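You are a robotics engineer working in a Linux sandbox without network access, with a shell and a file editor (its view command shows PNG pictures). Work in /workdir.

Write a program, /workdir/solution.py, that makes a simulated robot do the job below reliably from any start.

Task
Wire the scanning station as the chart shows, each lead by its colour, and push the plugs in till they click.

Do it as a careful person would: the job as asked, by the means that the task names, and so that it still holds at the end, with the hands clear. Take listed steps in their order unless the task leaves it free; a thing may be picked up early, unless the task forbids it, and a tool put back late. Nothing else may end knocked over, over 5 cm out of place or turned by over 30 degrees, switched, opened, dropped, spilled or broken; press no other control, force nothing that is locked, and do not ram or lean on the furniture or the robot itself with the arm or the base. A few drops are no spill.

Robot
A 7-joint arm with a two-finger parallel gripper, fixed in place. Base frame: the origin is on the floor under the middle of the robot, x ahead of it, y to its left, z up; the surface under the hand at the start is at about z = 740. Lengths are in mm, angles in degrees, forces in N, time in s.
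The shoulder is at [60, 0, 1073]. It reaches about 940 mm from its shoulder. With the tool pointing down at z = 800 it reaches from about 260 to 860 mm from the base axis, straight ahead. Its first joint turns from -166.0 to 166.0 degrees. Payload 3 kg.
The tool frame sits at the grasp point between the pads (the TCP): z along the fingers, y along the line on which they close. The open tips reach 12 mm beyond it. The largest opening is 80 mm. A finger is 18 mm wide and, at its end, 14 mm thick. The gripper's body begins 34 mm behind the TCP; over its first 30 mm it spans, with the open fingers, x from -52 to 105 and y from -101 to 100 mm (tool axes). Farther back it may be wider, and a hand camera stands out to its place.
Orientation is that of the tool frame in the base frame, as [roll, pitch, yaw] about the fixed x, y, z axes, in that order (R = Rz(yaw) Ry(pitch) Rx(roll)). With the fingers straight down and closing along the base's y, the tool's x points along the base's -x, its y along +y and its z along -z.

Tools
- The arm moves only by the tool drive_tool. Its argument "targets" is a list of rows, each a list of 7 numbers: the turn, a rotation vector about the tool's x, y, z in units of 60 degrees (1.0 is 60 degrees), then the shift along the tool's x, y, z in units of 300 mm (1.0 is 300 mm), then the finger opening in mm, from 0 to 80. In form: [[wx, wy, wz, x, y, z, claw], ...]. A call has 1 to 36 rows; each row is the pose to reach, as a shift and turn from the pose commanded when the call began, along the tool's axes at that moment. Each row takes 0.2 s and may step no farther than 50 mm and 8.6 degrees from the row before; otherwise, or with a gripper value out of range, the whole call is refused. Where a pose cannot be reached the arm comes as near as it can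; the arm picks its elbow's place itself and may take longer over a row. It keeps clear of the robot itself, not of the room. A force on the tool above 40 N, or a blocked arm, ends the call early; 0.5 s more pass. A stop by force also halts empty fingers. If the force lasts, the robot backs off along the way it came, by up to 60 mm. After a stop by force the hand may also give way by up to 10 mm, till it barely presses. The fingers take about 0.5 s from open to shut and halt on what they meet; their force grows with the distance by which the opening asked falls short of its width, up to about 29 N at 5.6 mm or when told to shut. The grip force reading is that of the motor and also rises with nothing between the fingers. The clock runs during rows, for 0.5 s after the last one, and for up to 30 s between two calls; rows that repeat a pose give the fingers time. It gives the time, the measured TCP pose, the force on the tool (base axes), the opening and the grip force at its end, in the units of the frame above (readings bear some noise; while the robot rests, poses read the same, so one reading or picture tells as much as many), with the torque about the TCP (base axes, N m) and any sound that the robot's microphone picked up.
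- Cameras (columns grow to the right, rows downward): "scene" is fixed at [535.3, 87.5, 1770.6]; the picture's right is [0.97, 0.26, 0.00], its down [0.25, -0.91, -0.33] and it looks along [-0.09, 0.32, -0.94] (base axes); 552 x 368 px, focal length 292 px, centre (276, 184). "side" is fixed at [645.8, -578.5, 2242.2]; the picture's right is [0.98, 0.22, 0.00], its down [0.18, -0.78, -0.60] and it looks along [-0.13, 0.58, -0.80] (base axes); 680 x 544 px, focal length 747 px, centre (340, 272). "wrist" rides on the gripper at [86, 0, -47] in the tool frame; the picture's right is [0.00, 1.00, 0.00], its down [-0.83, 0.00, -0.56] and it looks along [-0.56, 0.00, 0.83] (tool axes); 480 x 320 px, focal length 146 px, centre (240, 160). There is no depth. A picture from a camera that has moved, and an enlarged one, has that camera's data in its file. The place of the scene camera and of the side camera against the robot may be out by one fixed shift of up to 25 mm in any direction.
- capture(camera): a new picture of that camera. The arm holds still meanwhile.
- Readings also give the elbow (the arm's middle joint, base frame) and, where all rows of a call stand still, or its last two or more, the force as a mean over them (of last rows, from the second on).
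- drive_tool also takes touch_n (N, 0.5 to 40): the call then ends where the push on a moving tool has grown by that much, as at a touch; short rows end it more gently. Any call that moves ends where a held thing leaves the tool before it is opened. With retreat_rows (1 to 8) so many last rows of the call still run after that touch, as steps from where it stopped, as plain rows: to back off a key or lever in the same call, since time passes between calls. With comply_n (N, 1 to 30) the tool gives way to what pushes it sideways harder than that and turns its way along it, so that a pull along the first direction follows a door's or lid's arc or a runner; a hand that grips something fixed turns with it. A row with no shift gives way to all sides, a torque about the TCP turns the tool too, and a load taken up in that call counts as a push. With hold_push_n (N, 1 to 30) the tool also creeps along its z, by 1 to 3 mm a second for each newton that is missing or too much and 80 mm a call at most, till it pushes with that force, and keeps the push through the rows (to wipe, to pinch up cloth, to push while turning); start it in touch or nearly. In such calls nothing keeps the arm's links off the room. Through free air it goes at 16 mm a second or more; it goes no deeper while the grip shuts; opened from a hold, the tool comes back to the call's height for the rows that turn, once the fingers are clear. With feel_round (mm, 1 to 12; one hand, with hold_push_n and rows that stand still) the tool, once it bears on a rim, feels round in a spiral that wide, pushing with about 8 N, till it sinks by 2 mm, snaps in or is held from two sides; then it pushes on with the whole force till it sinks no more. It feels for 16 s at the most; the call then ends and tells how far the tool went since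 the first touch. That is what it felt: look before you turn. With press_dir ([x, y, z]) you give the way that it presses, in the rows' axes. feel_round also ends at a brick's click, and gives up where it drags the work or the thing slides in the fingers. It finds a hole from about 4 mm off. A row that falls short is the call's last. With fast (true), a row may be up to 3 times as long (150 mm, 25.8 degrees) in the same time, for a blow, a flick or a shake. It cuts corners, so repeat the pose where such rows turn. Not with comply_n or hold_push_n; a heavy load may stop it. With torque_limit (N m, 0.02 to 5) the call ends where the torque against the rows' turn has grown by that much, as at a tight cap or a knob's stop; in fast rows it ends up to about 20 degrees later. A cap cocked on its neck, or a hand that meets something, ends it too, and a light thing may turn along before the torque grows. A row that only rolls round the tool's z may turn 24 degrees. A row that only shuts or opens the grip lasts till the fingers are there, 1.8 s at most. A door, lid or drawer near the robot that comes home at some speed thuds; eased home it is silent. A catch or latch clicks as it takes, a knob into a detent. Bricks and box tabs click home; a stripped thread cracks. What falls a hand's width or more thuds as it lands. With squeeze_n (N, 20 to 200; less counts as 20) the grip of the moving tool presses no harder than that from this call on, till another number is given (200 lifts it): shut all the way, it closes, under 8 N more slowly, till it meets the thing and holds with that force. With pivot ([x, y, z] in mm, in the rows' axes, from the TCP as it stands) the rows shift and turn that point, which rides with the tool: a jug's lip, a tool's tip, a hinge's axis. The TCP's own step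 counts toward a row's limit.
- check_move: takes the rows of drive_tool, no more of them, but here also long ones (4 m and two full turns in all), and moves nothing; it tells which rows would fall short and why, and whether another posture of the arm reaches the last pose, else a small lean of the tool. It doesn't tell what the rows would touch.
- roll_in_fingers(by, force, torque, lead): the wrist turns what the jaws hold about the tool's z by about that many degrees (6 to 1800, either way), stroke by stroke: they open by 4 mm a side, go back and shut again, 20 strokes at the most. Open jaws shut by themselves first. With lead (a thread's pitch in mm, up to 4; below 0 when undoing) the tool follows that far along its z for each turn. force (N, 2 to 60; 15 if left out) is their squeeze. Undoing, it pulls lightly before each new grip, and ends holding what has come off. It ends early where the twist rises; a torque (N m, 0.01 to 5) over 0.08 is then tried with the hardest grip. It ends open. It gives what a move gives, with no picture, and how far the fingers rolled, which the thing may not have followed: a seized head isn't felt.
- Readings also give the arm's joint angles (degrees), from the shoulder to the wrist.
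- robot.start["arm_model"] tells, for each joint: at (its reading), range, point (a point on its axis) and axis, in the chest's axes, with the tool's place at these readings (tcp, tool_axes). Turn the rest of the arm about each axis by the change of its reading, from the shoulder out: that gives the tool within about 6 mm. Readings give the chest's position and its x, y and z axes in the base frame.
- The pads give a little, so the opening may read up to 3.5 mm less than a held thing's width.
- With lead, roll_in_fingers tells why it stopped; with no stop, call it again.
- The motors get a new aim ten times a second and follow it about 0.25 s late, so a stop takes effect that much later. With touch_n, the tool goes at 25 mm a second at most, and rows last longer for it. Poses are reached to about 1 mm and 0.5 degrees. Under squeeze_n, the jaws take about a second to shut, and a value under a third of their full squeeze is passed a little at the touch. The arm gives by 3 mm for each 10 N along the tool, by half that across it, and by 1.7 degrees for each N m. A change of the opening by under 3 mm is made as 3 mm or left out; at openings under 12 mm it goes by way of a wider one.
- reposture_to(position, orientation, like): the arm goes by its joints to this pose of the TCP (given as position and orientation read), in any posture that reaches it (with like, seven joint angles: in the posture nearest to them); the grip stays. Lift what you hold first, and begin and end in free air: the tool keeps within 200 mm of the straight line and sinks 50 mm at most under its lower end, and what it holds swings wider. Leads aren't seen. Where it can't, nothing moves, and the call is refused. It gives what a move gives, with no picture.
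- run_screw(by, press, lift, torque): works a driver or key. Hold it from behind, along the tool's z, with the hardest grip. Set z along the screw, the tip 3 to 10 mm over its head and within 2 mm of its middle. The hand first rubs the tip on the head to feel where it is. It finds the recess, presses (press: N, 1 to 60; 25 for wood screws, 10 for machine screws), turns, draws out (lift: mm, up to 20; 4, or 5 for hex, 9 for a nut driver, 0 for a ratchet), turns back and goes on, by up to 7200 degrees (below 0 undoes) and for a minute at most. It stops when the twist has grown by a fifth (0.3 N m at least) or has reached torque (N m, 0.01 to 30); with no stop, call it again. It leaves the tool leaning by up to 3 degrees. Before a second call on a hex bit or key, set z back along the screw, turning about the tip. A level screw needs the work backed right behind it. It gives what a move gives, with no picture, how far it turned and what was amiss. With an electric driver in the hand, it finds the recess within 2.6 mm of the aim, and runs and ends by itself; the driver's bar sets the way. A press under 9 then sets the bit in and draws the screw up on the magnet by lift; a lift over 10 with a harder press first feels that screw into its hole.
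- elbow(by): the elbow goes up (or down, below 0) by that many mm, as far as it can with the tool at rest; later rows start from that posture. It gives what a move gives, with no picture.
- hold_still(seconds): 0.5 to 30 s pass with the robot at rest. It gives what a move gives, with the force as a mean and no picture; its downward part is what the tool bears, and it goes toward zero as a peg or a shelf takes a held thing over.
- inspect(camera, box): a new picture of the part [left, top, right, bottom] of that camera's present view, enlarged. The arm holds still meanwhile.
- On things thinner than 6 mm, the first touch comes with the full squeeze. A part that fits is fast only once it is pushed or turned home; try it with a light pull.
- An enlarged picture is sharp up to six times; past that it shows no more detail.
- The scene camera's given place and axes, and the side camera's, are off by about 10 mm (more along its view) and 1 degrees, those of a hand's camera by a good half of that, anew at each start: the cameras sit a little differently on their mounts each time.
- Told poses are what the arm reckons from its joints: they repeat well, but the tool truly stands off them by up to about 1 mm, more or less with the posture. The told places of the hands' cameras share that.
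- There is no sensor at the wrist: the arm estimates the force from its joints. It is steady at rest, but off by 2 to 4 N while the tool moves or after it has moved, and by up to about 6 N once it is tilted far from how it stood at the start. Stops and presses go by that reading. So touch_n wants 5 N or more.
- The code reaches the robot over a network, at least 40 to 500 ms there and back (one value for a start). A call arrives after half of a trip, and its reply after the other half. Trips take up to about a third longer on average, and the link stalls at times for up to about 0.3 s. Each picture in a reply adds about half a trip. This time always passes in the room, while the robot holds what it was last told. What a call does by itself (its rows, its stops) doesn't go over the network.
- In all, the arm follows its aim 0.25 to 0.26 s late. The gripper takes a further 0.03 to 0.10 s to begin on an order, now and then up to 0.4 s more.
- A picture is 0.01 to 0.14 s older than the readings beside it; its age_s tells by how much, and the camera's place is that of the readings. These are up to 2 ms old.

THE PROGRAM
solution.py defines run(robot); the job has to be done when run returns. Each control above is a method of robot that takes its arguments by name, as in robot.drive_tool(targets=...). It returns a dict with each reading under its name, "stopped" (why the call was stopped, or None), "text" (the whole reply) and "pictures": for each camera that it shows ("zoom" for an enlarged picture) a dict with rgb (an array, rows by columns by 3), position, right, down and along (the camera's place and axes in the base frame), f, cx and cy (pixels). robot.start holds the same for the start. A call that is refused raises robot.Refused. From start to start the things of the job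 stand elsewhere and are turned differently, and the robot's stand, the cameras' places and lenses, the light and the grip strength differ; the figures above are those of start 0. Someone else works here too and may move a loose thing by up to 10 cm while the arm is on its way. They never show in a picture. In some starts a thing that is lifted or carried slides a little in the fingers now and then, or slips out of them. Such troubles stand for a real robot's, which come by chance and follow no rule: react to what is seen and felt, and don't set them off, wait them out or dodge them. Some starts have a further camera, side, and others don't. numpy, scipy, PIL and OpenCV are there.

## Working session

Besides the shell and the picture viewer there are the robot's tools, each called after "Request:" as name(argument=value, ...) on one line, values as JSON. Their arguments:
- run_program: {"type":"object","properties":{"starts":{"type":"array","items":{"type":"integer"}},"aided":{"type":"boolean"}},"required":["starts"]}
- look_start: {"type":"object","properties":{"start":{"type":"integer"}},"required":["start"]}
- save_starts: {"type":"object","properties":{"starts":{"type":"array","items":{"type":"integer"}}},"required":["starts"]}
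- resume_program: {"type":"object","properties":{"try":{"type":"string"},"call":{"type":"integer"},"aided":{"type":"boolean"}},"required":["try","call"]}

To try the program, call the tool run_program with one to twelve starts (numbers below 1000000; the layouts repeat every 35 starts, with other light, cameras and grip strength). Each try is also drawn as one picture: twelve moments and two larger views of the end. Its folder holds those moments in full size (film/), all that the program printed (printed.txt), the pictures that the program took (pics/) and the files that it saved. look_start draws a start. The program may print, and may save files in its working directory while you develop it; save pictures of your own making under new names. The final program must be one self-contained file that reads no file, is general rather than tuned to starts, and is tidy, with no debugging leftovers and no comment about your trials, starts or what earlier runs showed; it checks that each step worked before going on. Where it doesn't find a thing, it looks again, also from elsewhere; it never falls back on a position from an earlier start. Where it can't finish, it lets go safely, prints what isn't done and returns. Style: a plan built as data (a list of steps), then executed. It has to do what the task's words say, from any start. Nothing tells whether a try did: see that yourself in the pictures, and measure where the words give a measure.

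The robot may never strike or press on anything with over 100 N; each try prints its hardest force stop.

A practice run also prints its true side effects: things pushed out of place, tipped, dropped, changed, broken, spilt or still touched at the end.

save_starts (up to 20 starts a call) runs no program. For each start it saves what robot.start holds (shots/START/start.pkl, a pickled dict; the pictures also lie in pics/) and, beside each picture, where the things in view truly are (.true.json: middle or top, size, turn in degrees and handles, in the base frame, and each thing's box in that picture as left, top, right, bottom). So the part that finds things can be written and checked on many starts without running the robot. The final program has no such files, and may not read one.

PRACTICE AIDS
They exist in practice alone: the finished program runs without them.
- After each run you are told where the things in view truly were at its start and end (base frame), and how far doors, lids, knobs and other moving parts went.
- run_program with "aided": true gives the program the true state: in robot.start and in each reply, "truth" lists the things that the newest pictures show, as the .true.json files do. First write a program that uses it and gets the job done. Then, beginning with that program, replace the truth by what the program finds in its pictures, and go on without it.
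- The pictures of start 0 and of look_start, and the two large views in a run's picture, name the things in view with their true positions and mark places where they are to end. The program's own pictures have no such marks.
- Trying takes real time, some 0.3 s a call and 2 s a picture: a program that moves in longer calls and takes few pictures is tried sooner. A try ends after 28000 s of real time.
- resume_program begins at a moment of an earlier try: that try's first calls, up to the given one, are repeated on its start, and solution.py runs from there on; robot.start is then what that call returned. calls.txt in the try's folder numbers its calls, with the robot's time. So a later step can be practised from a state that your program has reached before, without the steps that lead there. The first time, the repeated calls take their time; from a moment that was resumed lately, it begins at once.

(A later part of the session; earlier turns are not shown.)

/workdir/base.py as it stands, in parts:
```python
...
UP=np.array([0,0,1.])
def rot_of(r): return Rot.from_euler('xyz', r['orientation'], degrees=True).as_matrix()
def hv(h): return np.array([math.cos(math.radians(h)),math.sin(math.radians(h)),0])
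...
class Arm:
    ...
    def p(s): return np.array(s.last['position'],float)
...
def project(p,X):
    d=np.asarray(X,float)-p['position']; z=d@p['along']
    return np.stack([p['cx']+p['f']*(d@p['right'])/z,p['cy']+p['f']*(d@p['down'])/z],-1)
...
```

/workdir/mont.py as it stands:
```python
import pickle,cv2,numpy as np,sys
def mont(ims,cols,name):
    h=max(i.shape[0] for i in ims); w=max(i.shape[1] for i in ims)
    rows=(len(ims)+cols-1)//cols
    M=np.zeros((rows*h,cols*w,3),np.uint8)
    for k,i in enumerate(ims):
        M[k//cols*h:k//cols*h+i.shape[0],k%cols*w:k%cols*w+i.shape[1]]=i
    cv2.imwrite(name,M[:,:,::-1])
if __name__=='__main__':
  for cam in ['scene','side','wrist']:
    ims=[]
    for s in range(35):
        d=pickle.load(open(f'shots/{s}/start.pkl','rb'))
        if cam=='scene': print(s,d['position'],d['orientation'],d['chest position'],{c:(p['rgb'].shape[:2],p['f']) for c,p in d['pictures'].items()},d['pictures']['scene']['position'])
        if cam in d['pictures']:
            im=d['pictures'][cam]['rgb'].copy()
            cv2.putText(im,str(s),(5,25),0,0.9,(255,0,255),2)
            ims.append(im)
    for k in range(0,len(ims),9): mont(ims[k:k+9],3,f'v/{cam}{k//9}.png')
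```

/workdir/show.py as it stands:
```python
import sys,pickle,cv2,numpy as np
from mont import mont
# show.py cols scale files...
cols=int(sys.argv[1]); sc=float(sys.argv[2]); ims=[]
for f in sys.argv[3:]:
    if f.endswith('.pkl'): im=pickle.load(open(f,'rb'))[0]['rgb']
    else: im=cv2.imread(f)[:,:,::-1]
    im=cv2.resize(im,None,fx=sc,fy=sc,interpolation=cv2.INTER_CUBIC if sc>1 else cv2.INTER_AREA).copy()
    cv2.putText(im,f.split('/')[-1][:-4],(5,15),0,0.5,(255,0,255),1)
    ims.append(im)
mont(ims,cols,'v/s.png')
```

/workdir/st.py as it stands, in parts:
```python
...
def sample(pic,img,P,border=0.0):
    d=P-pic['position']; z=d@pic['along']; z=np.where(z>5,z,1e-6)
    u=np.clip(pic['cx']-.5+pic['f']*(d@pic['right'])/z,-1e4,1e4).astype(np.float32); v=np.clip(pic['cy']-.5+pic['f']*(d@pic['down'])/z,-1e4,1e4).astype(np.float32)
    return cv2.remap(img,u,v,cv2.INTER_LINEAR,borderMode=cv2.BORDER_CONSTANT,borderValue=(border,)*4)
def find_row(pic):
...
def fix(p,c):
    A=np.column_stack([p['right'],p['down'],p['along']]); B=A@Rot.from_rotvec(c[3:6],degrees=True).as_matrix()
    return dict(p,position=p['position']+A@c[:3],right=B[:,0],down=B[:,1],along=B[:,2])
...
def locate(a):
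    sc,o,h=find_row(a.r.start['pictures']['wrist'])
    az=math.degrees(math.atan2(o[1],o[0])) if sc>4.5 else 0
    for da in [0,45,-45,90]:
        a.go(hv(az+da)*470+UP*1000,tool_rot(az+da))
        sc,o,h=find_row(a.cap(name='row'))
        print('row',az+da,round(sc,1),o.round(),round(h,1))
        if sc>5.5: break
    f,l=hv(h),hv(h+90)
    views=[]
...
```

View /workdir/v/s.png

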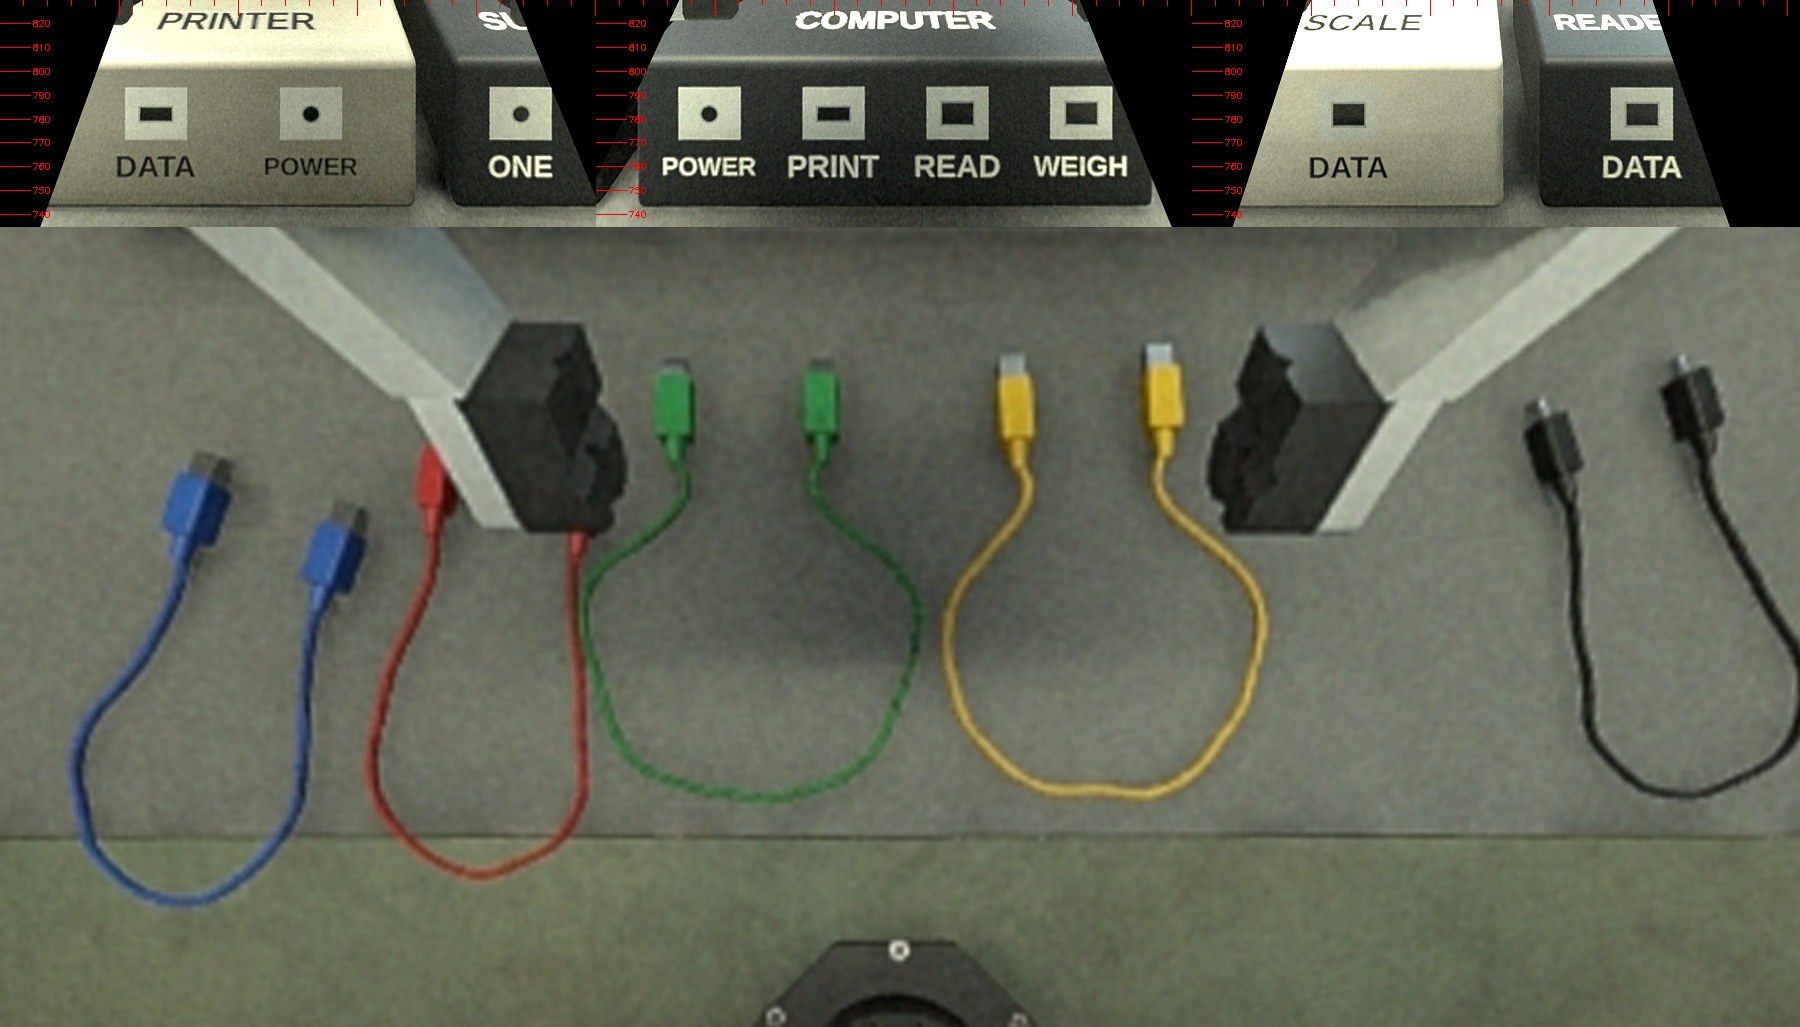

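```bash
cd /workdir; python3 show.py 6 0.66 runs/009_start{0,2,8}/p{7,8}_{top,near,g,h}.pkl runs/009_start{0,2,8}/p{9,10}_{top,near}.pkl
```

```text
(no output)
```

View /workdir/v/s.png

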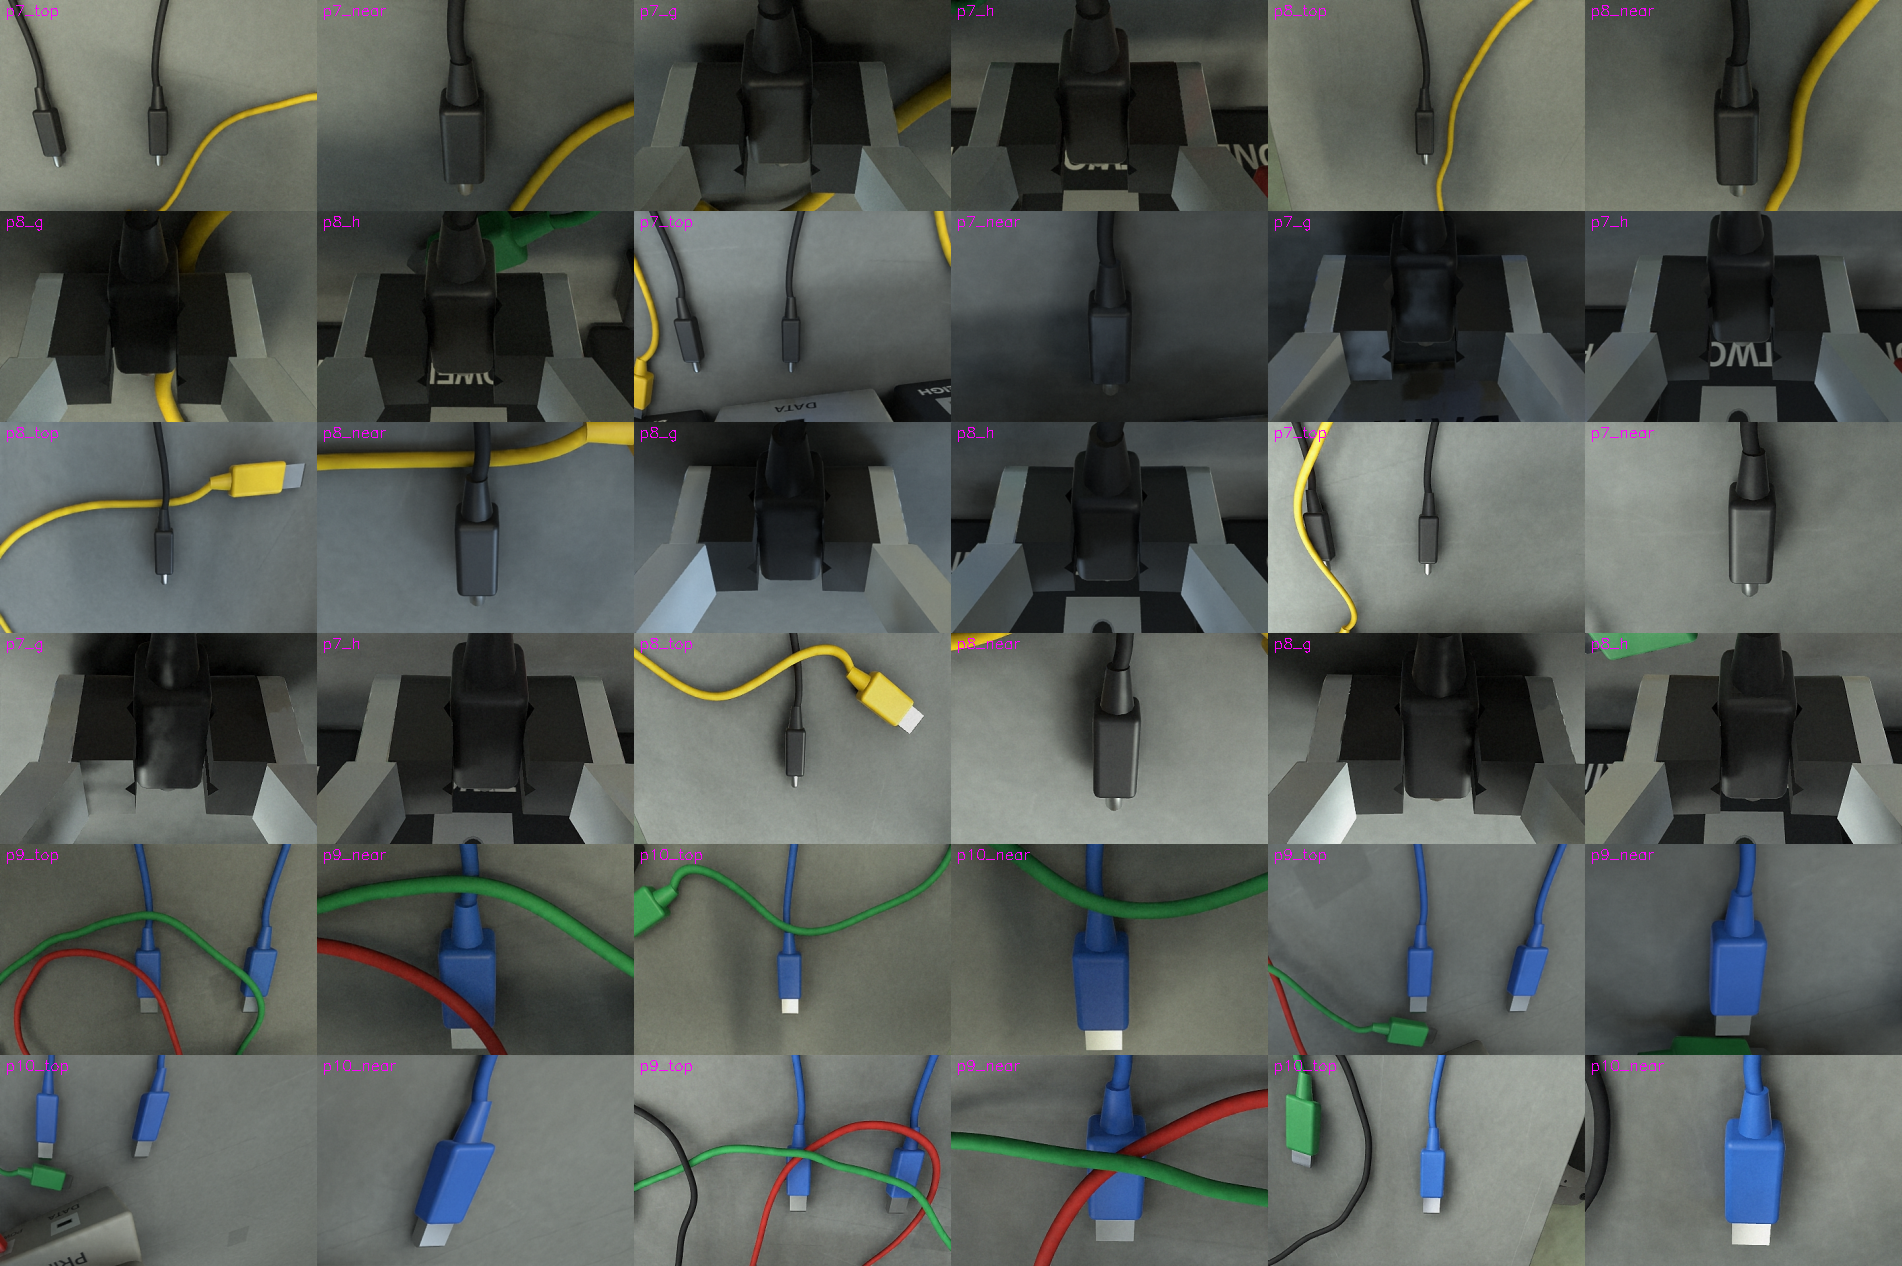

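```bash
cd /workdir; cat > m4.py <<'E'
from st import *
import json
from mont import mont
O={};ims=[]
for s in range(35):
    d=pickle.load(open(f'shots/{s}/start.pkl','rb')); r=find_row(d['pictures']['wrist']); O[s]=r[1]
O[14]=np.array([600,520,782.])
pickle.dump(O,open('O.dat','wb'))
f,l=hv(45),hv(135)
col={'red':(255,60,60),'green':(0,220,0),'yellow':(255,220,0),'blue':(80,120,255),'black':(0,0,0)}
for s in range(35):
    T={}
    for c in ['scene','side','wrist']:
        for t in json.load(open(f'shots/{s}/pics/000_{c}.true.json'))['things']: T[(t['name'],tuple(t['centre']))]=t
    o=O[s]*[1,1,0]; out=[]
    for c in ['blue','red','green','yellow','black']:
        ps=sorted([((np.array(t['centre'])-o)@l,-(np.array(t['centre'])-o)@f,t['yaw']+45) for t in T.values() if t['name']==c+' plug'],reverse=True)
        out.append(' '.join(f'{a:4.0f},{b:3.0f},{h:3.0f}' for a,b,h in ps))
    print(f'{s:2d}',' |'.join(out))
    d=pickle.load(open(f'shots/{s}/start.pkl','rb')); p=d['pictures']['side']
    S,D=np.meshgrid(np.arange(520,-520,-2.6),np.arange(-10,400,2.6)); im=sample(p,p['rgb'],o+S[...,None]*l-D[...,None]*f+UP*743)
    im=np.clip(im*(120/np.median(im)),0,255).astype(np.uint8); cv2.putText(im,str(s),(5,20),0,0.6,(255,0,255),2); ims.append(im)
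mont(ims,5,'v/s.png')
E
python3 m4.py
```

```text
 0  354,148,-20  286,172,-20 | 235,136, -9  165,147, -9 | 119,101,  1   47,100,  0 | -48,102,  4 -120, 96,  4 |-313,120, 17 -383, 99, 17
 1  376, 73,-18  308, 95,-18 | 230,125, 20  163,100, 20 |  28, 79, 17  -42, 58, 17 |-144, 79, -7 -207, 83, -8 |-309, 83,-29 -373,119,-29
 2  422, 44,-25  356, 75,-25 | 132,194,  2   62,192,  3 |  84, 94,-30   22,131,-28 | -39, 63,-31 -101,100,-31 |-215, 55, -8 -286, 66, -8
 3  284,198, -4  212,204, -4 | 175,112, 31  114, 74, 31 | -24, 48,  1  -96, 47,  1 |-193, 67,  0 -265, 67,  0 |-291,151,-32 -351,189,-32
 4  375, 77, 17  306, 56, 17 | 127, 46, -7   55, 55, -7 | -13,123, 16  -81,104, 16 |-134,126, -5 -206,131, -4 |-313, 82, -6 -384, 90, -6
 5  392,137, 30  330,102, 30 | 214,141, 11  144,128, 11 |  19,110, -4  -54,114, -4 |-136, 83,-37 -193,126,-37 |-329,104,-25 -395,135,-25
 6  374, 38,-24  309, 68,-24 | 233,127, 28  169, 94, 28 |  26, 82, -5  -45, 88, -5 |-207, 63, 19 -276, 40, 19 |-322,125,-24 -388,157,-25
 7  409, 73,-29  347,108,-29 | 188,113, 10  122, 66, 17 |  52,102,-26  -14,133,-26 | -76, 50,  4 -148, 46,  4 |-272, 72, -5 -344, 79, -5
 8  277,189,  8  205,179,  8 | 260, 54, -5  188, 60, -5 |  17, 80,-31  -45,117,-31 |-121,141, -5 -193,148, -6 |-269,117, -8 -341,127, -8
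 9  420, 95,  2  349, 93,  2 | 281,111,182  192,205, 98 | 145,161, 16   56,103,  6 |-100,158, 17 -168,137, 15 |-291,135,-27 -361,161,-24
10  345,165,-19  277,189,-19 | 229, 91, 26  164, 58, 26 | -14, 78,  5  -85, 71,  5 |-159,122, 12 -229,107, 11 |-285,157,-15 -352,167,-10
11  394, 80,-21  326,106,-21 | 206, 88,-38  149,133,-38 |  18, 75,  5  -53, 69,  5 |-108,177, 37 -166,133, 37 |-340, 97,  3 -412, 94,  3
12  338,176,-17  269,195,-17 | 158, 81,  9   87, 69,  9 |  29,117, -8  -43,127, -8 |-113,154,  5 -185,147,  5 |-206, 51,-11 -276, 65,-11
13  413,116,  3  342,111, -2 | 281, 92, -6  210,102, -8 | 106,123, 12   37,108, 12 |-119, 57,  7 -190, 48,  6 |-267, 81, -5 -338, 87, -5
14  371, 95,-14  302,112,-14 | 136,167, 36   77,124, 36 | -54, 70,  5 -127, 64,  5 |-204,119, 27 -269, 86, 27 |-348,173, 39 -404,127, 39
15  403,101,  9  332, 89,  9 | 205,100,-26  140,131,-26 | -24, 99, 24  -96, 65, 20 |-166, 52,-17 -235, 73,-16 |-314,148, -8 -385,159, -8
16  364,148, 13  294,131, 13 | 234,132,  5  162,126,  5 | -19, 71,-37  -76,114,-37 |-128,140, -1 -200,141, -1 |-312,134, -9 -383,145, -9
17  343,105, 20  275, 81, 20 | 133,186, 10   62,174, 10 | -16, 58, 12  -87, 43, 12 | -93,128,-19 -161,152,-19 |-303, 61, -8 -375, 71, -8
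18  403, 53,-33  343, 91,-33 | 202,113,-12  131,128,-12 |  31, 80, -6  -41, 88, -6 |-154,108, 20 -222, 84, 20 |-309, 50, -4 -369, 57, -5
19  401, 90, -6  331, 97, -6 | 146, 71, -2   75, 73, -2 | -20,116, 16  -89, 97, 13 |-145,120, -2 -217,126,  0 |-273,106, -4 -344,117, -9
20  411, 77,  2  339, 75,  2 | 231, 74,-20  164, 99,-20 |  34,111,-13  -31,136, -6 |-159, 89,-26 -221,125,-31 |-354, 41,-20 -422, 66,-20
21  335,195, 28  272,161, 28 | 184,119, 15  113,100, 18 |  51, 86,-33   -9,126,-33 |-103,103, 22 -170, 76, 23 |-266, 94,-22 -335,126,-24
22  344, 73,-14  274, 89,-14 | 216, 65, -8  144, 76, -8 |  74, 83, 22    6, 56, 19 | -52, 74,-22 -118,100,-27 |-205, 19, -1 -277, 20, -1
23  412, 56, -4  340, 61, -4 | 239, 97, 12  169, 83, 12 |  13, 47, -1  -59, 48, -1 |-171,109, 23 -238, 80, 23 |-277,182, 14 -351,170, 13
24  366, 59,  5  295, 53,  5 | 192, 81,-12  122, 95,-12 |  51, 97,  9  -21, 88,  9 |-159, 59,-23 -224, 88,-24 |-349, 83, 12 -420, 68, 12
25  351,114, 23  285, 86, 23 | 209,110, 31  148, 73, 31 |   3,130, 11  -72,119,  9 |-129,120, 13 -202,107, 14 |-276, 76,-27 -339,109,-26
26  408, 20,-28  345, 54,-28 | 190,156, -3  118,161, -3 |  -5, 71,-13  -74, 92,-17 |-145,112,-12 -216,125,-11 |-306,147, 15 -376,128, 15
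27  363,111, 10  292, 98, 10 | 176, 52,-15  106, 71,-15 |  -7, 64,-33  -68,103,-33 |-121,125, -9 -192,136, -9 |-273, 88,  3 -344, 84,  3
28  270, 69,  2  197, 66,  2 | 233, 47,  0  160, 54, -1 |  57, 37,-29   18, 93,-29 |-196, 45, -9 -266, 57,-14 |-352, 48,-29 -415, 83,-29
29  380, 67, 13  310, 51, 13 | 210, 64, -1  138, 66, -1 |  42, 74,  0  -30, 75,  0 | -86, 90, -3 -158, 98, -4 |-366, 53, 35 -424, 11, 35
30  363, 80, 19  295, 57, 20 | 208, 85,-20  140,110,-20 |  59, 57,-17  -10, 78,-17 | -91,101, 12 -173, 91,  7 |-287, 48,-22 -354, 74,-22
31  336,156, 30  270,125, 31 | 203,115,  9  136,124,  9 |  46, 77, -2  -26, 80, -2 |-106, 80, 26 -171, 49, 26 |-323,115,-23 -389,144,-23
32  337, 85,-32  276,123,-32 | 143,192,  7   71,183,  7 |  22,116, -7  -50,125, -7 |-122,123, 28 -185, 89, 29 |-269, 42,  1 -324, 43,  3
33  329,101, -7  257,109, -7 | 194,165,-21  127,191,-21 |  60,112,  6  -15,117, 14 |-129, 64,-10 -200, 81,-13 |-278,129,  1 -350,128,  1
34  339,148, -7  267,156, -7 | 182, 50,-14  113, 68,-14 |  65,106, 11   -6, 93,  7 |-137, 74,-29 -200,110,-30 |-332, 47,-21 -399, 72,-21
```

View /workdir/v/s.png

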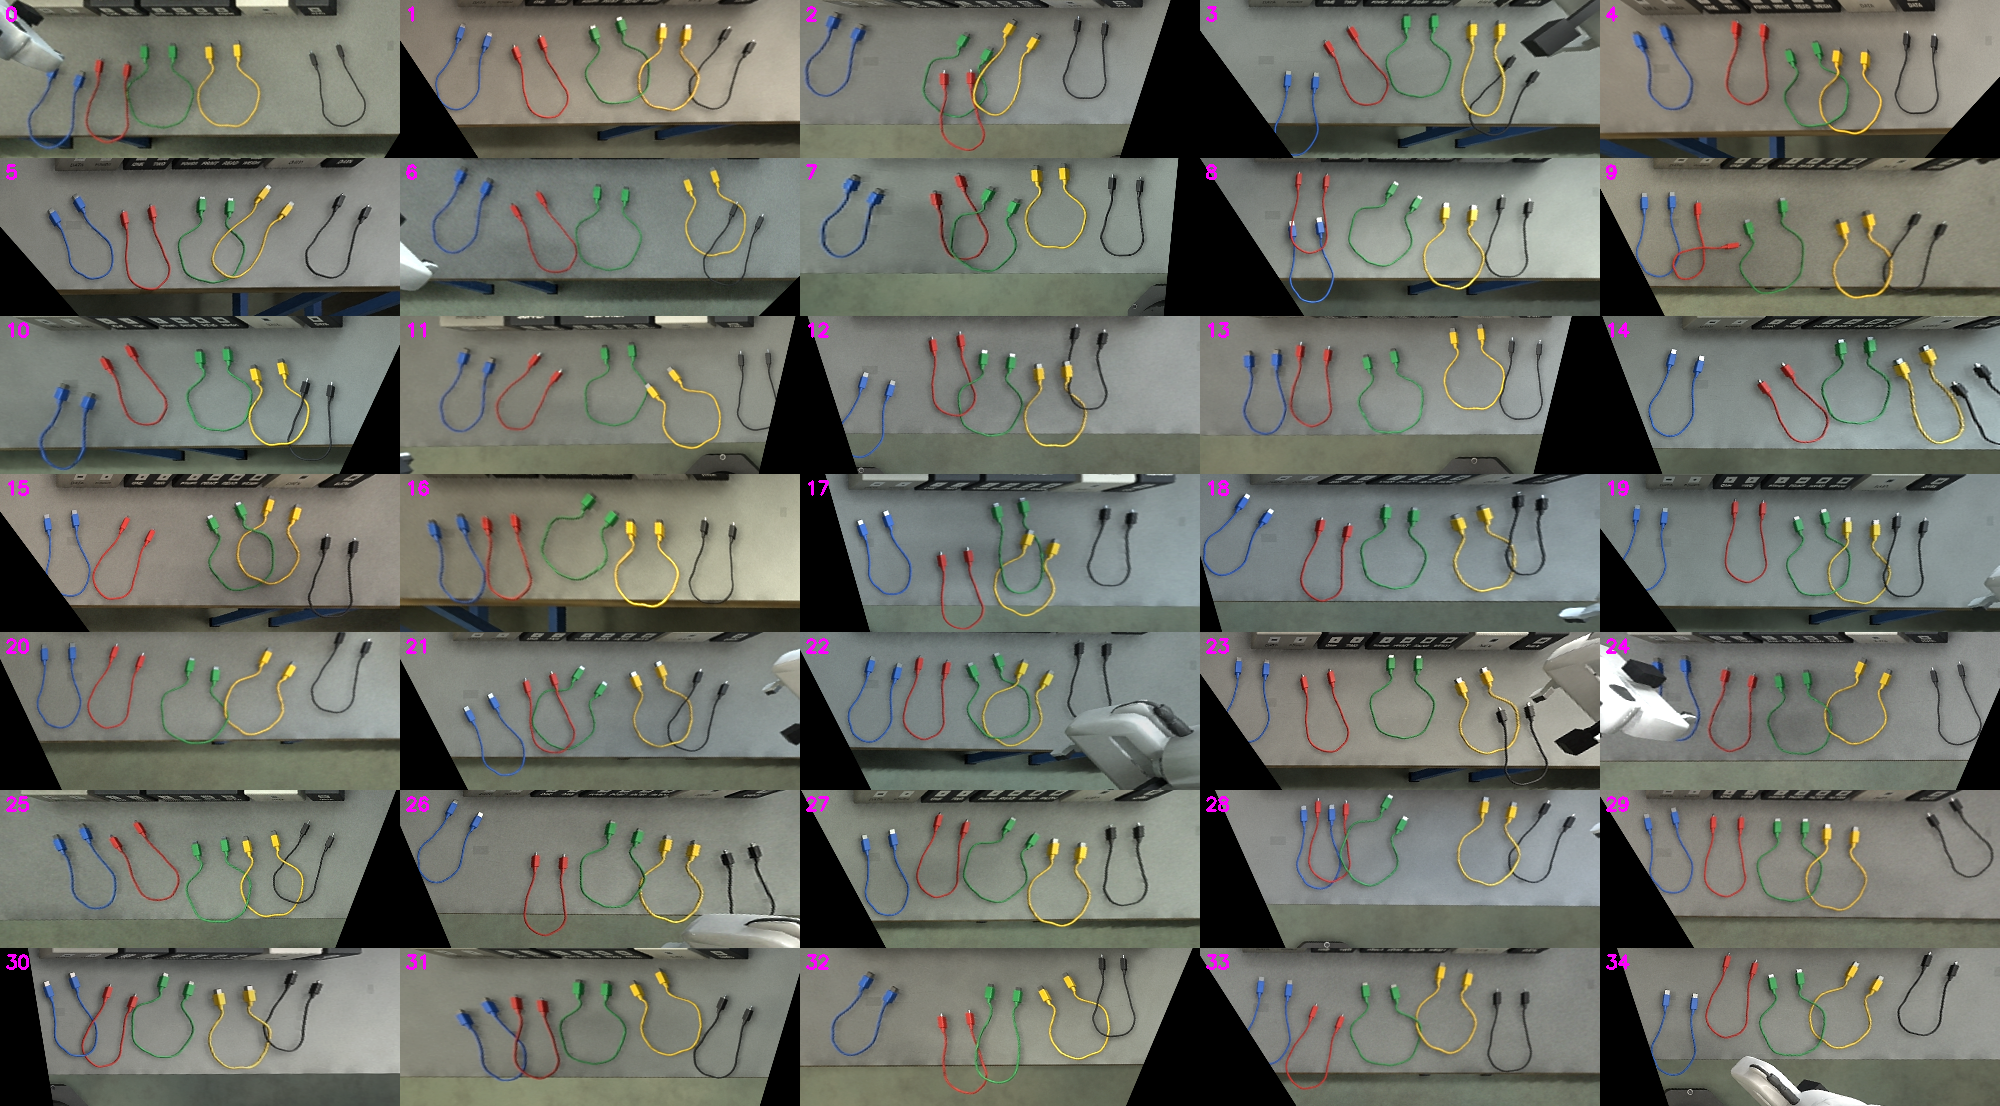

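```bash
cd /workdir; cat > pv.py <<'E'
from st import *
SHAPE={'red':(13,13,10),'black':(13,13,10),'green':(17,12,9),'yellow':(16,14,13),'blue':(16,14,13)}
HUE={'red':28,'yellow':74,'green':172,'blue':252}
PAR=dict(half=15.0,r=1.6,c0=4.0,c1=2.8,cl=12.0)
def opponent(rgb,white):
    x=rgb.astype(np.float32)*white
    return x[...,0]-x[...,1],(x[...,0]+x[...,1]-2*x[...,2])/np.float32(3**.5),x.sum(-1)
def tint(rgb,white,colour):
    a,b,s=opponent(rgb,white); h=math.radians(HUE[colour])
    on=a*math.cos(h)+b*math.sin(h); off=abs(b*math.cos(h)-a*math.sin(h))
    return np.clip((on-2.2*np.maximum(off-.12*on,0))/(s+30)*8-.6,0,1).astype(np.float32),on.astype(np.float32)
def outline(colour,eye,par=PAR):
    w,h,_=SHAPE[colour]; r=par['r']; half=np.array([par['half'],w/2,h/2])-r
    pts,nor=[],[]
    for ax in range(3):
        i,j=[k for k in range(3) if k!=ax]
        for si in(-1,1):
            for sj in(-1,1):
                if (eye[i]*si>half[i]+r)==(eye[j]*sj>half[j]+r): continue
                for t in np.linspace(-1,1,int(half[ax]*1.4)+1)*(half[ax]-.4):
                    q=np.zeros(3); q[ax],q[i],q[j]=t,si*half[i],sj*half[j]
                    n=np.cross(np.eye(3)[ax],q-eye); n/=np.linalg.norm(n)
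                    if n[i]*si*half[i]+n[j]*sj*half[j]<0: n=-n
                    pts.append(q+r*n); nor.append(n)
    nb=len(pts)
    for t in np.linspace(.15,.85,6):
        q=np.array([-par['half']-par['cl']*t,0,0]); n=np.cross([1,0,0],q-eye); n/=np.linalg.norm(n)
        for sg in(-1,1): pts.append(q+sg*n*(par['c0']+(par['c1']-par['c0'])*t)); nor.append(sg*n)
    pts,nor=np.array(pts),np.array(nor)
    out=pts+nor*.8; d=out-eye
    # rays just outside the outline must miss the body, the boot and the cord
    with np.errstate(divide='ignore',invalid='ignore'):
        lo,hi=(-(half+r*.7)-eye)/d,((half+r*.7)-eye)/d
        body=np.minimum(lo,hi).max(1)<np.maximum(lo,hi).min(1)
    axis=np.array([[-par['half']-x,0,0] for x in np.arange(1,22,2.)]); u=d/np.linalg.norm(d,axis=1)[:,None]
    miss=np.linalg.norm(np.cross(axis[None]-eye,u[:,None]),axis=2).min(1)
    keep=np.where(np.arange(len(pts))<nb,miss>par['c0']+.6,~body)
    return pts[keep],nor[keep]
def edge_maps(pic,white,colour):
    rgb=cv2.GaussianBlur(pic['rgb'].astype(np.float32),(0,0),1.0)
    if colour=='black':
        other=np.max([tint(rgb,white,c)[0] for c in HUE],0)
        return np.dstack([-np.log(rgb.max(2)+10),other]).astype(np.float32)
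    m,on=tint(rgb,white,colour)
    return np.dstack([on,m])
def find_edges(pic,maps,colour,R,p,reach,par=PAR):
    eye=R.T@(pic['position']-p); q,n=outline(colour,eye,par)
    step=.1; t=np.arange(-reach-.8,reach+.81,step)
    P=p+(q[:,None]+n[:,None]*t[None,:,None])@R.T
    side=np.cross(n,q-eye); side/=np.linalg.norm(side,axis=1)[:,None]
    prof=np.mean([sample(pic,maps,P+(side*e)[:,None]@R.T,np.nan) for e in(-.5,0,.5)],0)
    mm=np.linalg.norm(eye)/pic['f']; sig=max(mm*.8,.12)/step
    fall=-ndi.gaussian_filter1d(np.nan_to_num(prof[...,0]),sig,axis=1,order=1,mode='nearest')*sig*2.5
    k=7; m=np.nan_to_num(prof[...,1]); inner,outer=m[:,:-2*k],m[:,2*k:]; fall=fall[:,k:-k]; t=t[k:-k]
    if colour=='black': s=np.maximum(fall,-.4*fall)*(1-inner)/.3
    else: s=fall/(np.nan_to_num(prof[:,:-2*k,0]).clip(0)+8)*np.clip(inner-outer,0,1)/.45
    s[np.isnan(prof[:,k:-k,0])|np.isnan(prof[:,:-2*k,0])|np.isnan(prof[:,2*k:,0])]=0
    best=(s*(1-.4*(t/reach)**2)).argmax(1); rows=np.arange(len(q))
    return q,n,t[best],np.clip(s[rows,best],0,1)
def fit_plug(views,colour,R0,p0,sigma,reaches=(3,2,1.2,.8),par=PAR,start=None):
    """sigma: prior widths of shift (mm) and turn (deg) in the plug's frame"""
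    x=np.zeros(6) if start is None else np.array(start,float); sigma=np.array(sigma,float)
    pose=lambda x:(R0@Rot.from_rotvec(x[3:],degrees=True).as_matrix(),p0+R0@x[:3])
    for reach in reaches:
        R,p=pose(x); J,e,w,dbg=[],[],[],[]
        for pic,maps in views:
            q,n,off,s=find_edges(pic,maps,colour,R,p,reach,par)
            J.append(np.hstack([n,np.radians(np.cross(q,n))])); e.append(off); w.append(s); dbg.append((q,n,off,s))
        J,e,w=map(np.concatenate,(J,e,w)); dx=np.zeros(6)
        for scale in(reach/2,reach/3,.3,.25):
            ww=w/(1+((e-J@dx)/scale)**2)**2/.4**2
            A=J.T@(J*ww[:,None])+np.diag(sigma**-2)
            dx=np.linalg.solve(A,J.T@(ww*e)-x/sigma**2)
        x=x+dx
    res=e-J@dx
    quality=float(np.mean(w*(abs(res)<.45)))
    R,p=pose(x)
    return dict(R=R,p=p,x=x,q=quality,res=res,w=w,dbg=dbg,sd=np.sqrt(np.diag(np.linalg.inv(A))),J=J)
def plug_rot(heading): return np.column_stack([hv(heading),hv(heading+90),UP])
def draw(pic,colour,F,maps,sc=1.5):
    im=np.clip(pic['rgb']*(110/max(np.percentile(pic['rgb'],70),30)),0,255).astype(np.uint8); im=cv2.resize(im,None,fx=sc,fy=sc)
    q,n,off,s=find_edges(pic,maps,colour,F['R'],F['p'],.8)
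    for a,b,c in zip(project(pic,F['p']+q@F['R'].T),project(pic,F['p']+(q+n*off[:,None])@F['R'].T),s):
        cv2.circle(im,tuple((a*sc).astype(int)),2,(255,0,255),-1)
        if c>.3: cv2.circle(im,tuple((b*sc).astype(int)),1,(0,255,255),-1)
    return im
E
cat > t1.py <<'E'
from pv import *
from mont import mont
import sys
L=lambda f:pickle.load(open(f,'rb'))
cols=['red','red','green','green','yellow','yellow','black','black','blue','blue']
ims=[]
for st in [0,2,8]:
    D=f'runs/009_start{st}/'; c,X,h=L(D+'cal.dat')
    rgb=L(D+'p1_sv.pkl')[0]['rgb'][60:200].reshape(-1,3); med=np.median(rgb,0); white=(med.mean()/med).astype(np.float32)
    for k in range(1,11):
        col=cols[k-1]; pics=[L(D+f'p{k}_{n}.pkl') for n in('top','near')]
        T=pics[1][1]; t=min([t for t in pics[1][2] if t['name']==col+' plug'],key=lambda t:np.hypot(*(np.array(t['centre'])-T['position'])[:2]))
        hd=t['yaw']+90; P=np.array(t['centre'])+hv(hd)*(t['size'][2]/2-SHAPE[col][2]-15); P[2]=740+SHAPE[col][1]/2
        V=[(fix(p[0],c),edge_maps(p[0],white,col)) for p in pics]
        F=fit_plug(V,col,plug_rot(hd),P,[10,10,5,5,8,15])
        # held
        g=L(D+f'p{k}_g.pkl'); out=f"{st} {k:2d} {col:6s} {F['x'].round(1)} q={F['q']:.2f}"
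        Rg,pg=rot_of(g[1]),np.array(g[1]['position']); loc=Rg.T@(F['p']-pg)
        hs=[]
        for n in 'ghi':
            g=L(D+f'p{k}_{n}.pkl'); Rg,pg=rot_of(g[1]),np.array(g[1]['position']); v=(fix(g[0],c),edge_maps(g[0],white,col))
            H=fit_plug([v],col,Rg@np.diag([-1,1,-1.]),pg+Rg@(loc*[1,0,1]),[3,2,3,.7,4,.7],reaches=(2,1.5,1,.7)); hs.append((v,H))
            out+=f" | {H['x'][[0,1,2,4]].round(1)} {H['q']:.2f}"
        print(out)
        if f'{st}_{k}' in sys.argv: ims+=[draw(p,col,F,m,1) for p,m in V]+[draw(v[0],col,H,v[1],1) for v,H in hs[:2]]
print(H['sd'])
if ims: mont(ims,4,'v/s.png')
E
python3 t1.py 0_1 0_3 2_5 2_7 8_8
```

```text
0  1 red    [-0.9 -0.4  0.3  0.3  0.8  0.4] q=0.92 | [ 0.9 -0.4 -0.3 -0.8] 0.73 | [ 1.3 -0.1 -0.6 -0.7] 0.70 | [ 1.4 -0.2 -0.2 -0.6] 0.67
0  2 red    [ 0.  -0.8 -0.1  0.2 -0.3  0.4] q=0.95 | [ 0.6 -1.   0.9 -0.2] 0.71 | [ 1.  -0.2  0.7 -0.3] 0.66 | [ 0.5 -0.3  0.6 -0.2] 0.64
0  3 green  [-1.1 -0.7 -0.3  0.1 -2.6  0.5] q=0.86 | [ 0.8 -0.2  1.1 -0.1] 0.58 | [ 1.1 -0.2  0.8 -0.3] 0.46 | [ 0.7 -0.4  0.4 -2.5] 0.57
0  4 green  [-1.2 -0.1  0.6 -0.7  2.8  0.1] q=0.87 | [ 1.1 -0.3  0.1 -0.5] 0.57 | [ 1.6 -0.6 -0.3 -0.8] 0.53 | [ 1.5 -0.3 -0.2 -0.8] 0.56
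0  5 yellow [-1.4 -0.5  0.8  0.1  0.8  0.3] q=0.90 | [ 0.9  0.1 -0.3  0.8] 0.66 | [ 1.3 -0.1 -0.2  0.7] 0.68 | [ 1.1 -0.4 -0.8  0.6] 0.66
0  6 yellow [-1.1 -0.3  0.1 -0.7  2.4  0.6] q=0.89 | [ 0.5 -0.2  0.2  1.4] 0.64 | [ 1.2 -0.5 -0.   1.2] 0.52 | [ 0.8 -0.4 -0.   1. ] 0.65
0  7 black  [-0.1 -0.4 -2.  -0.4 -9.5  1.1] q=0.85 | [-0.1 -0.3  2.5  1. ] 0.80 | [ 1.3 -0.6  2.3  2.3] 0.79 | [-0.1 -0.4  2.2  1. ] 0.81
0  8 black  [ 0.3 -1.9 -0.9 -1.4 -4.  -0.2] q=0.89 | [ 2.9 -1.4  0.1 -0.3] 0.83 | [-0.2 -0.6  1.7  1.3] 0.80 | [-0.2 -0.3  1.1 -0.1] 0.84
0  9 blue   [-1.  -0.8  0.3 -0.1  1.4  0.2] q=0.75 | [ 1.3 -0.3  0.5  1.4] 0.67 | [1.3 0.8 0.6 1.3] 0.71 | [1.  1.5 0.7 1.4] 0.74
0 10 blue   [ 0.4  0.4 -0.1  0.1 -1.6 -0.3] q=0.86 | [ 1.7  0.5 -0.  -0.6] 0.52 | [-0.4  0.   0.8 -0.6] 0.65 | [-0.1  0.   0.5 -0.4] 0.68
2  1 red    [ 0.6  1.4  2.5 -0.7  2.4  0.4] q=0.92 | [ 0.4  1.4 -0.1  0.2] 0.65 | [ 0.4  1.2 -0.4  0.1] 0.67 | [0.4 1.3 0.1 0.1] 0.65
2  2 red    [-0.7  0.5  2.   0.4  1.8 -0.1] q=0.95 | [ 0.8  0.5 -0.1 -1.3] 0.74 | [ 1.5  1.4  0.1 -0.6] 0.68 | [ 1.3  1.2  0.1 -0.5] 0.66
2  3 green  [ 0.   1.3  1.2  1.5 -1.5  0.3] q=0.80 | [1.7 1.3 0.7 1.3] 0.54 | [2.3 1.  0.8 0.9] 0.61 | [2.2 1.6 0.6 1.1] 0.62
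2  4 green  [-0.3  1.4  1.5  0.4 -2.7 -0.2] q=0.86 | [1.6 1.2 0.4 1. ] 0.60 | [2.  1.3 0.  1. ] 0.62 | [2.1 1.4 0.5 1.2] 0.59
2  5 yellow [ 0.3  1.6  2.5  0.7  0.9 -0.4] q=0.86 | [ 1.2  1.5 -0.   1.7] 0.63 | [ 1.6  1.4 -0.3  1.5] 0.73 | [0.9 1.5 0.1 1.7] 0.69
2  6 yellow [-0.3  2.   2.4 -0.1  0.8 -0. ] q=0.90 | [ 1.1  1.   0.3 -0.2] 0.52 | [ 1.5  1.2  0.5 -0.2] 0.55 | [0.8 1.3 0.7 0.2] 0.53
2  7 black  [ 2.3  1.5 -0.3  0.1 -1.6  0.3] q=0.76 | [ 2.   1.1  0.5 -0.5] 0.62 | [ 1.9  1.4  0.3 -1.8] 0.73 | [ 2.1  1.2  0.6 -1.3] 0.65
2  8 black  [ 0.5  0.6  0.3  0.3 -4.9  0.1] q=0.86 | [ 2.2  0.1  0.5 -1.2] 0.87 | [ 2.6  1.3  0.7 -1.2] 0.79 | [ 2.5  1.6  1.  -1.3] 0.74
2  9 blue   [-1.   1.6  2.3 -0.1 -0.7 -0.1] q=0.88 | [-0. -0. -0.  0.] 0.00 | [0. 0. 0. 0.] 0.00 | [ 0.  0.  0. -0.] 0.00
2 10 blue   [-0.9  1.2  3.6 -7.3 -1.8 -0.4] q=0.46 | [0. 0. 0. 0.] 0.00 | [0. 0. 0. 0.] 0.00 | [0. 0. 0. 0.] 0.00
8  1 red    [ 1.5  1.2  0.1 -0.3  3.   0.7] q=0.91 | [ 0.7  1.2 -0.5 -0.7] 0.69 | [ 0.5  1.1 -0.1 -0.5] 0.69 | [ 0.3  1.4 -0.4 -0.8] 0.68
8  2 red    [1.4 1.3 0.  0.8 0.6 0.1] q=0.92 | [ 0.5  1.2 -0.3 -0.1] 0.62 | [-0.6  1.5 -0.7 -0.3] 0.63 | [ 0.5  1.4 -0.5  0. ] 0.61
8  3 green  [ 1.   1.2 -0.3  0.1  1.5  0.2] q=0.81 | [0.3 1.9 0.1 0.9] 0.58 | [ 1.   1.3  0.4 -0.7] 0.69 | [ 1.1  1.4  0.6 -0.6] 0.72
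8  4 green  [ 1.4  1.  -0.4 -0.1  2.1  0.2] q=0.80 | [ 0.2  1.8  0.2 -1.7] 0.33 | [ 0.1  2.2  0.7 -1.4] 0.31 | [ 0.1  1.   0.1 -1.3] 0.28
8  5 yellow [ 1.2  1.8 -0.2  0.2  0.9  0.2] q=0.91 | [0.8 1.3 0.1 0.8] 0.62 | [ 1.3  1.1 -0.2  0.5] 0.65 | [ 0.9  1.6 -0.2  0.8] 0.66
8  6 yellow [ 0.7  1.2 -0.4  1.5 -2.4  0.4] q=0.85 | [1.4 1.5 0.5 0.6] 0.73 | [1.2 1.2 0.9 0.8] 0.78 | [1.2 1.1 0.4 0.9] 0.78
8  7 black  [ 2.1  1.7 -1.5 -0.3 -2.2  0.1] q=0.91 | [1.6 1.5 0.6 0.4] 0.77 | [1.2 1.5 0.7 0.1] 0.82 | [1.1 1.4 0.8 0.3] 0.74
8  8 black  [ 0.4  0.7 -0.8 -0.1 -5.8 -0.6] q=0.84 | [ 2.   2.1  0.3 -2.3] 0.81 | [ 3.8  1.4  0.2 -1.7] 0.80 | [ 1.7  1.3 -0.6  0.2] 0.60
8  9 blue   [ 1.3  1.1  0.1 -0.1  1.6  0.2] q=0.62 | [ 1.7  0.5 -2.3  0.5] 0.32 | [0.1 0.3 0.4 0.3] 0.12 | [ 0.3  1.9  0.1 -0.8] 0.31
8 10 blue   [ 1.4  0.1  0.1  0.   0.2 -0.1] q=0.93 | [ 0.6 -0.5  1.5  0.4] 0.75 | [1.3 1.3 1.1 0.4] 0.83 | [0.7 1.2 1.5 0.5] 0.79
[0.71650161 0.10411255 0.42160003 0.59814258 1.06467232 0.41726339]
```

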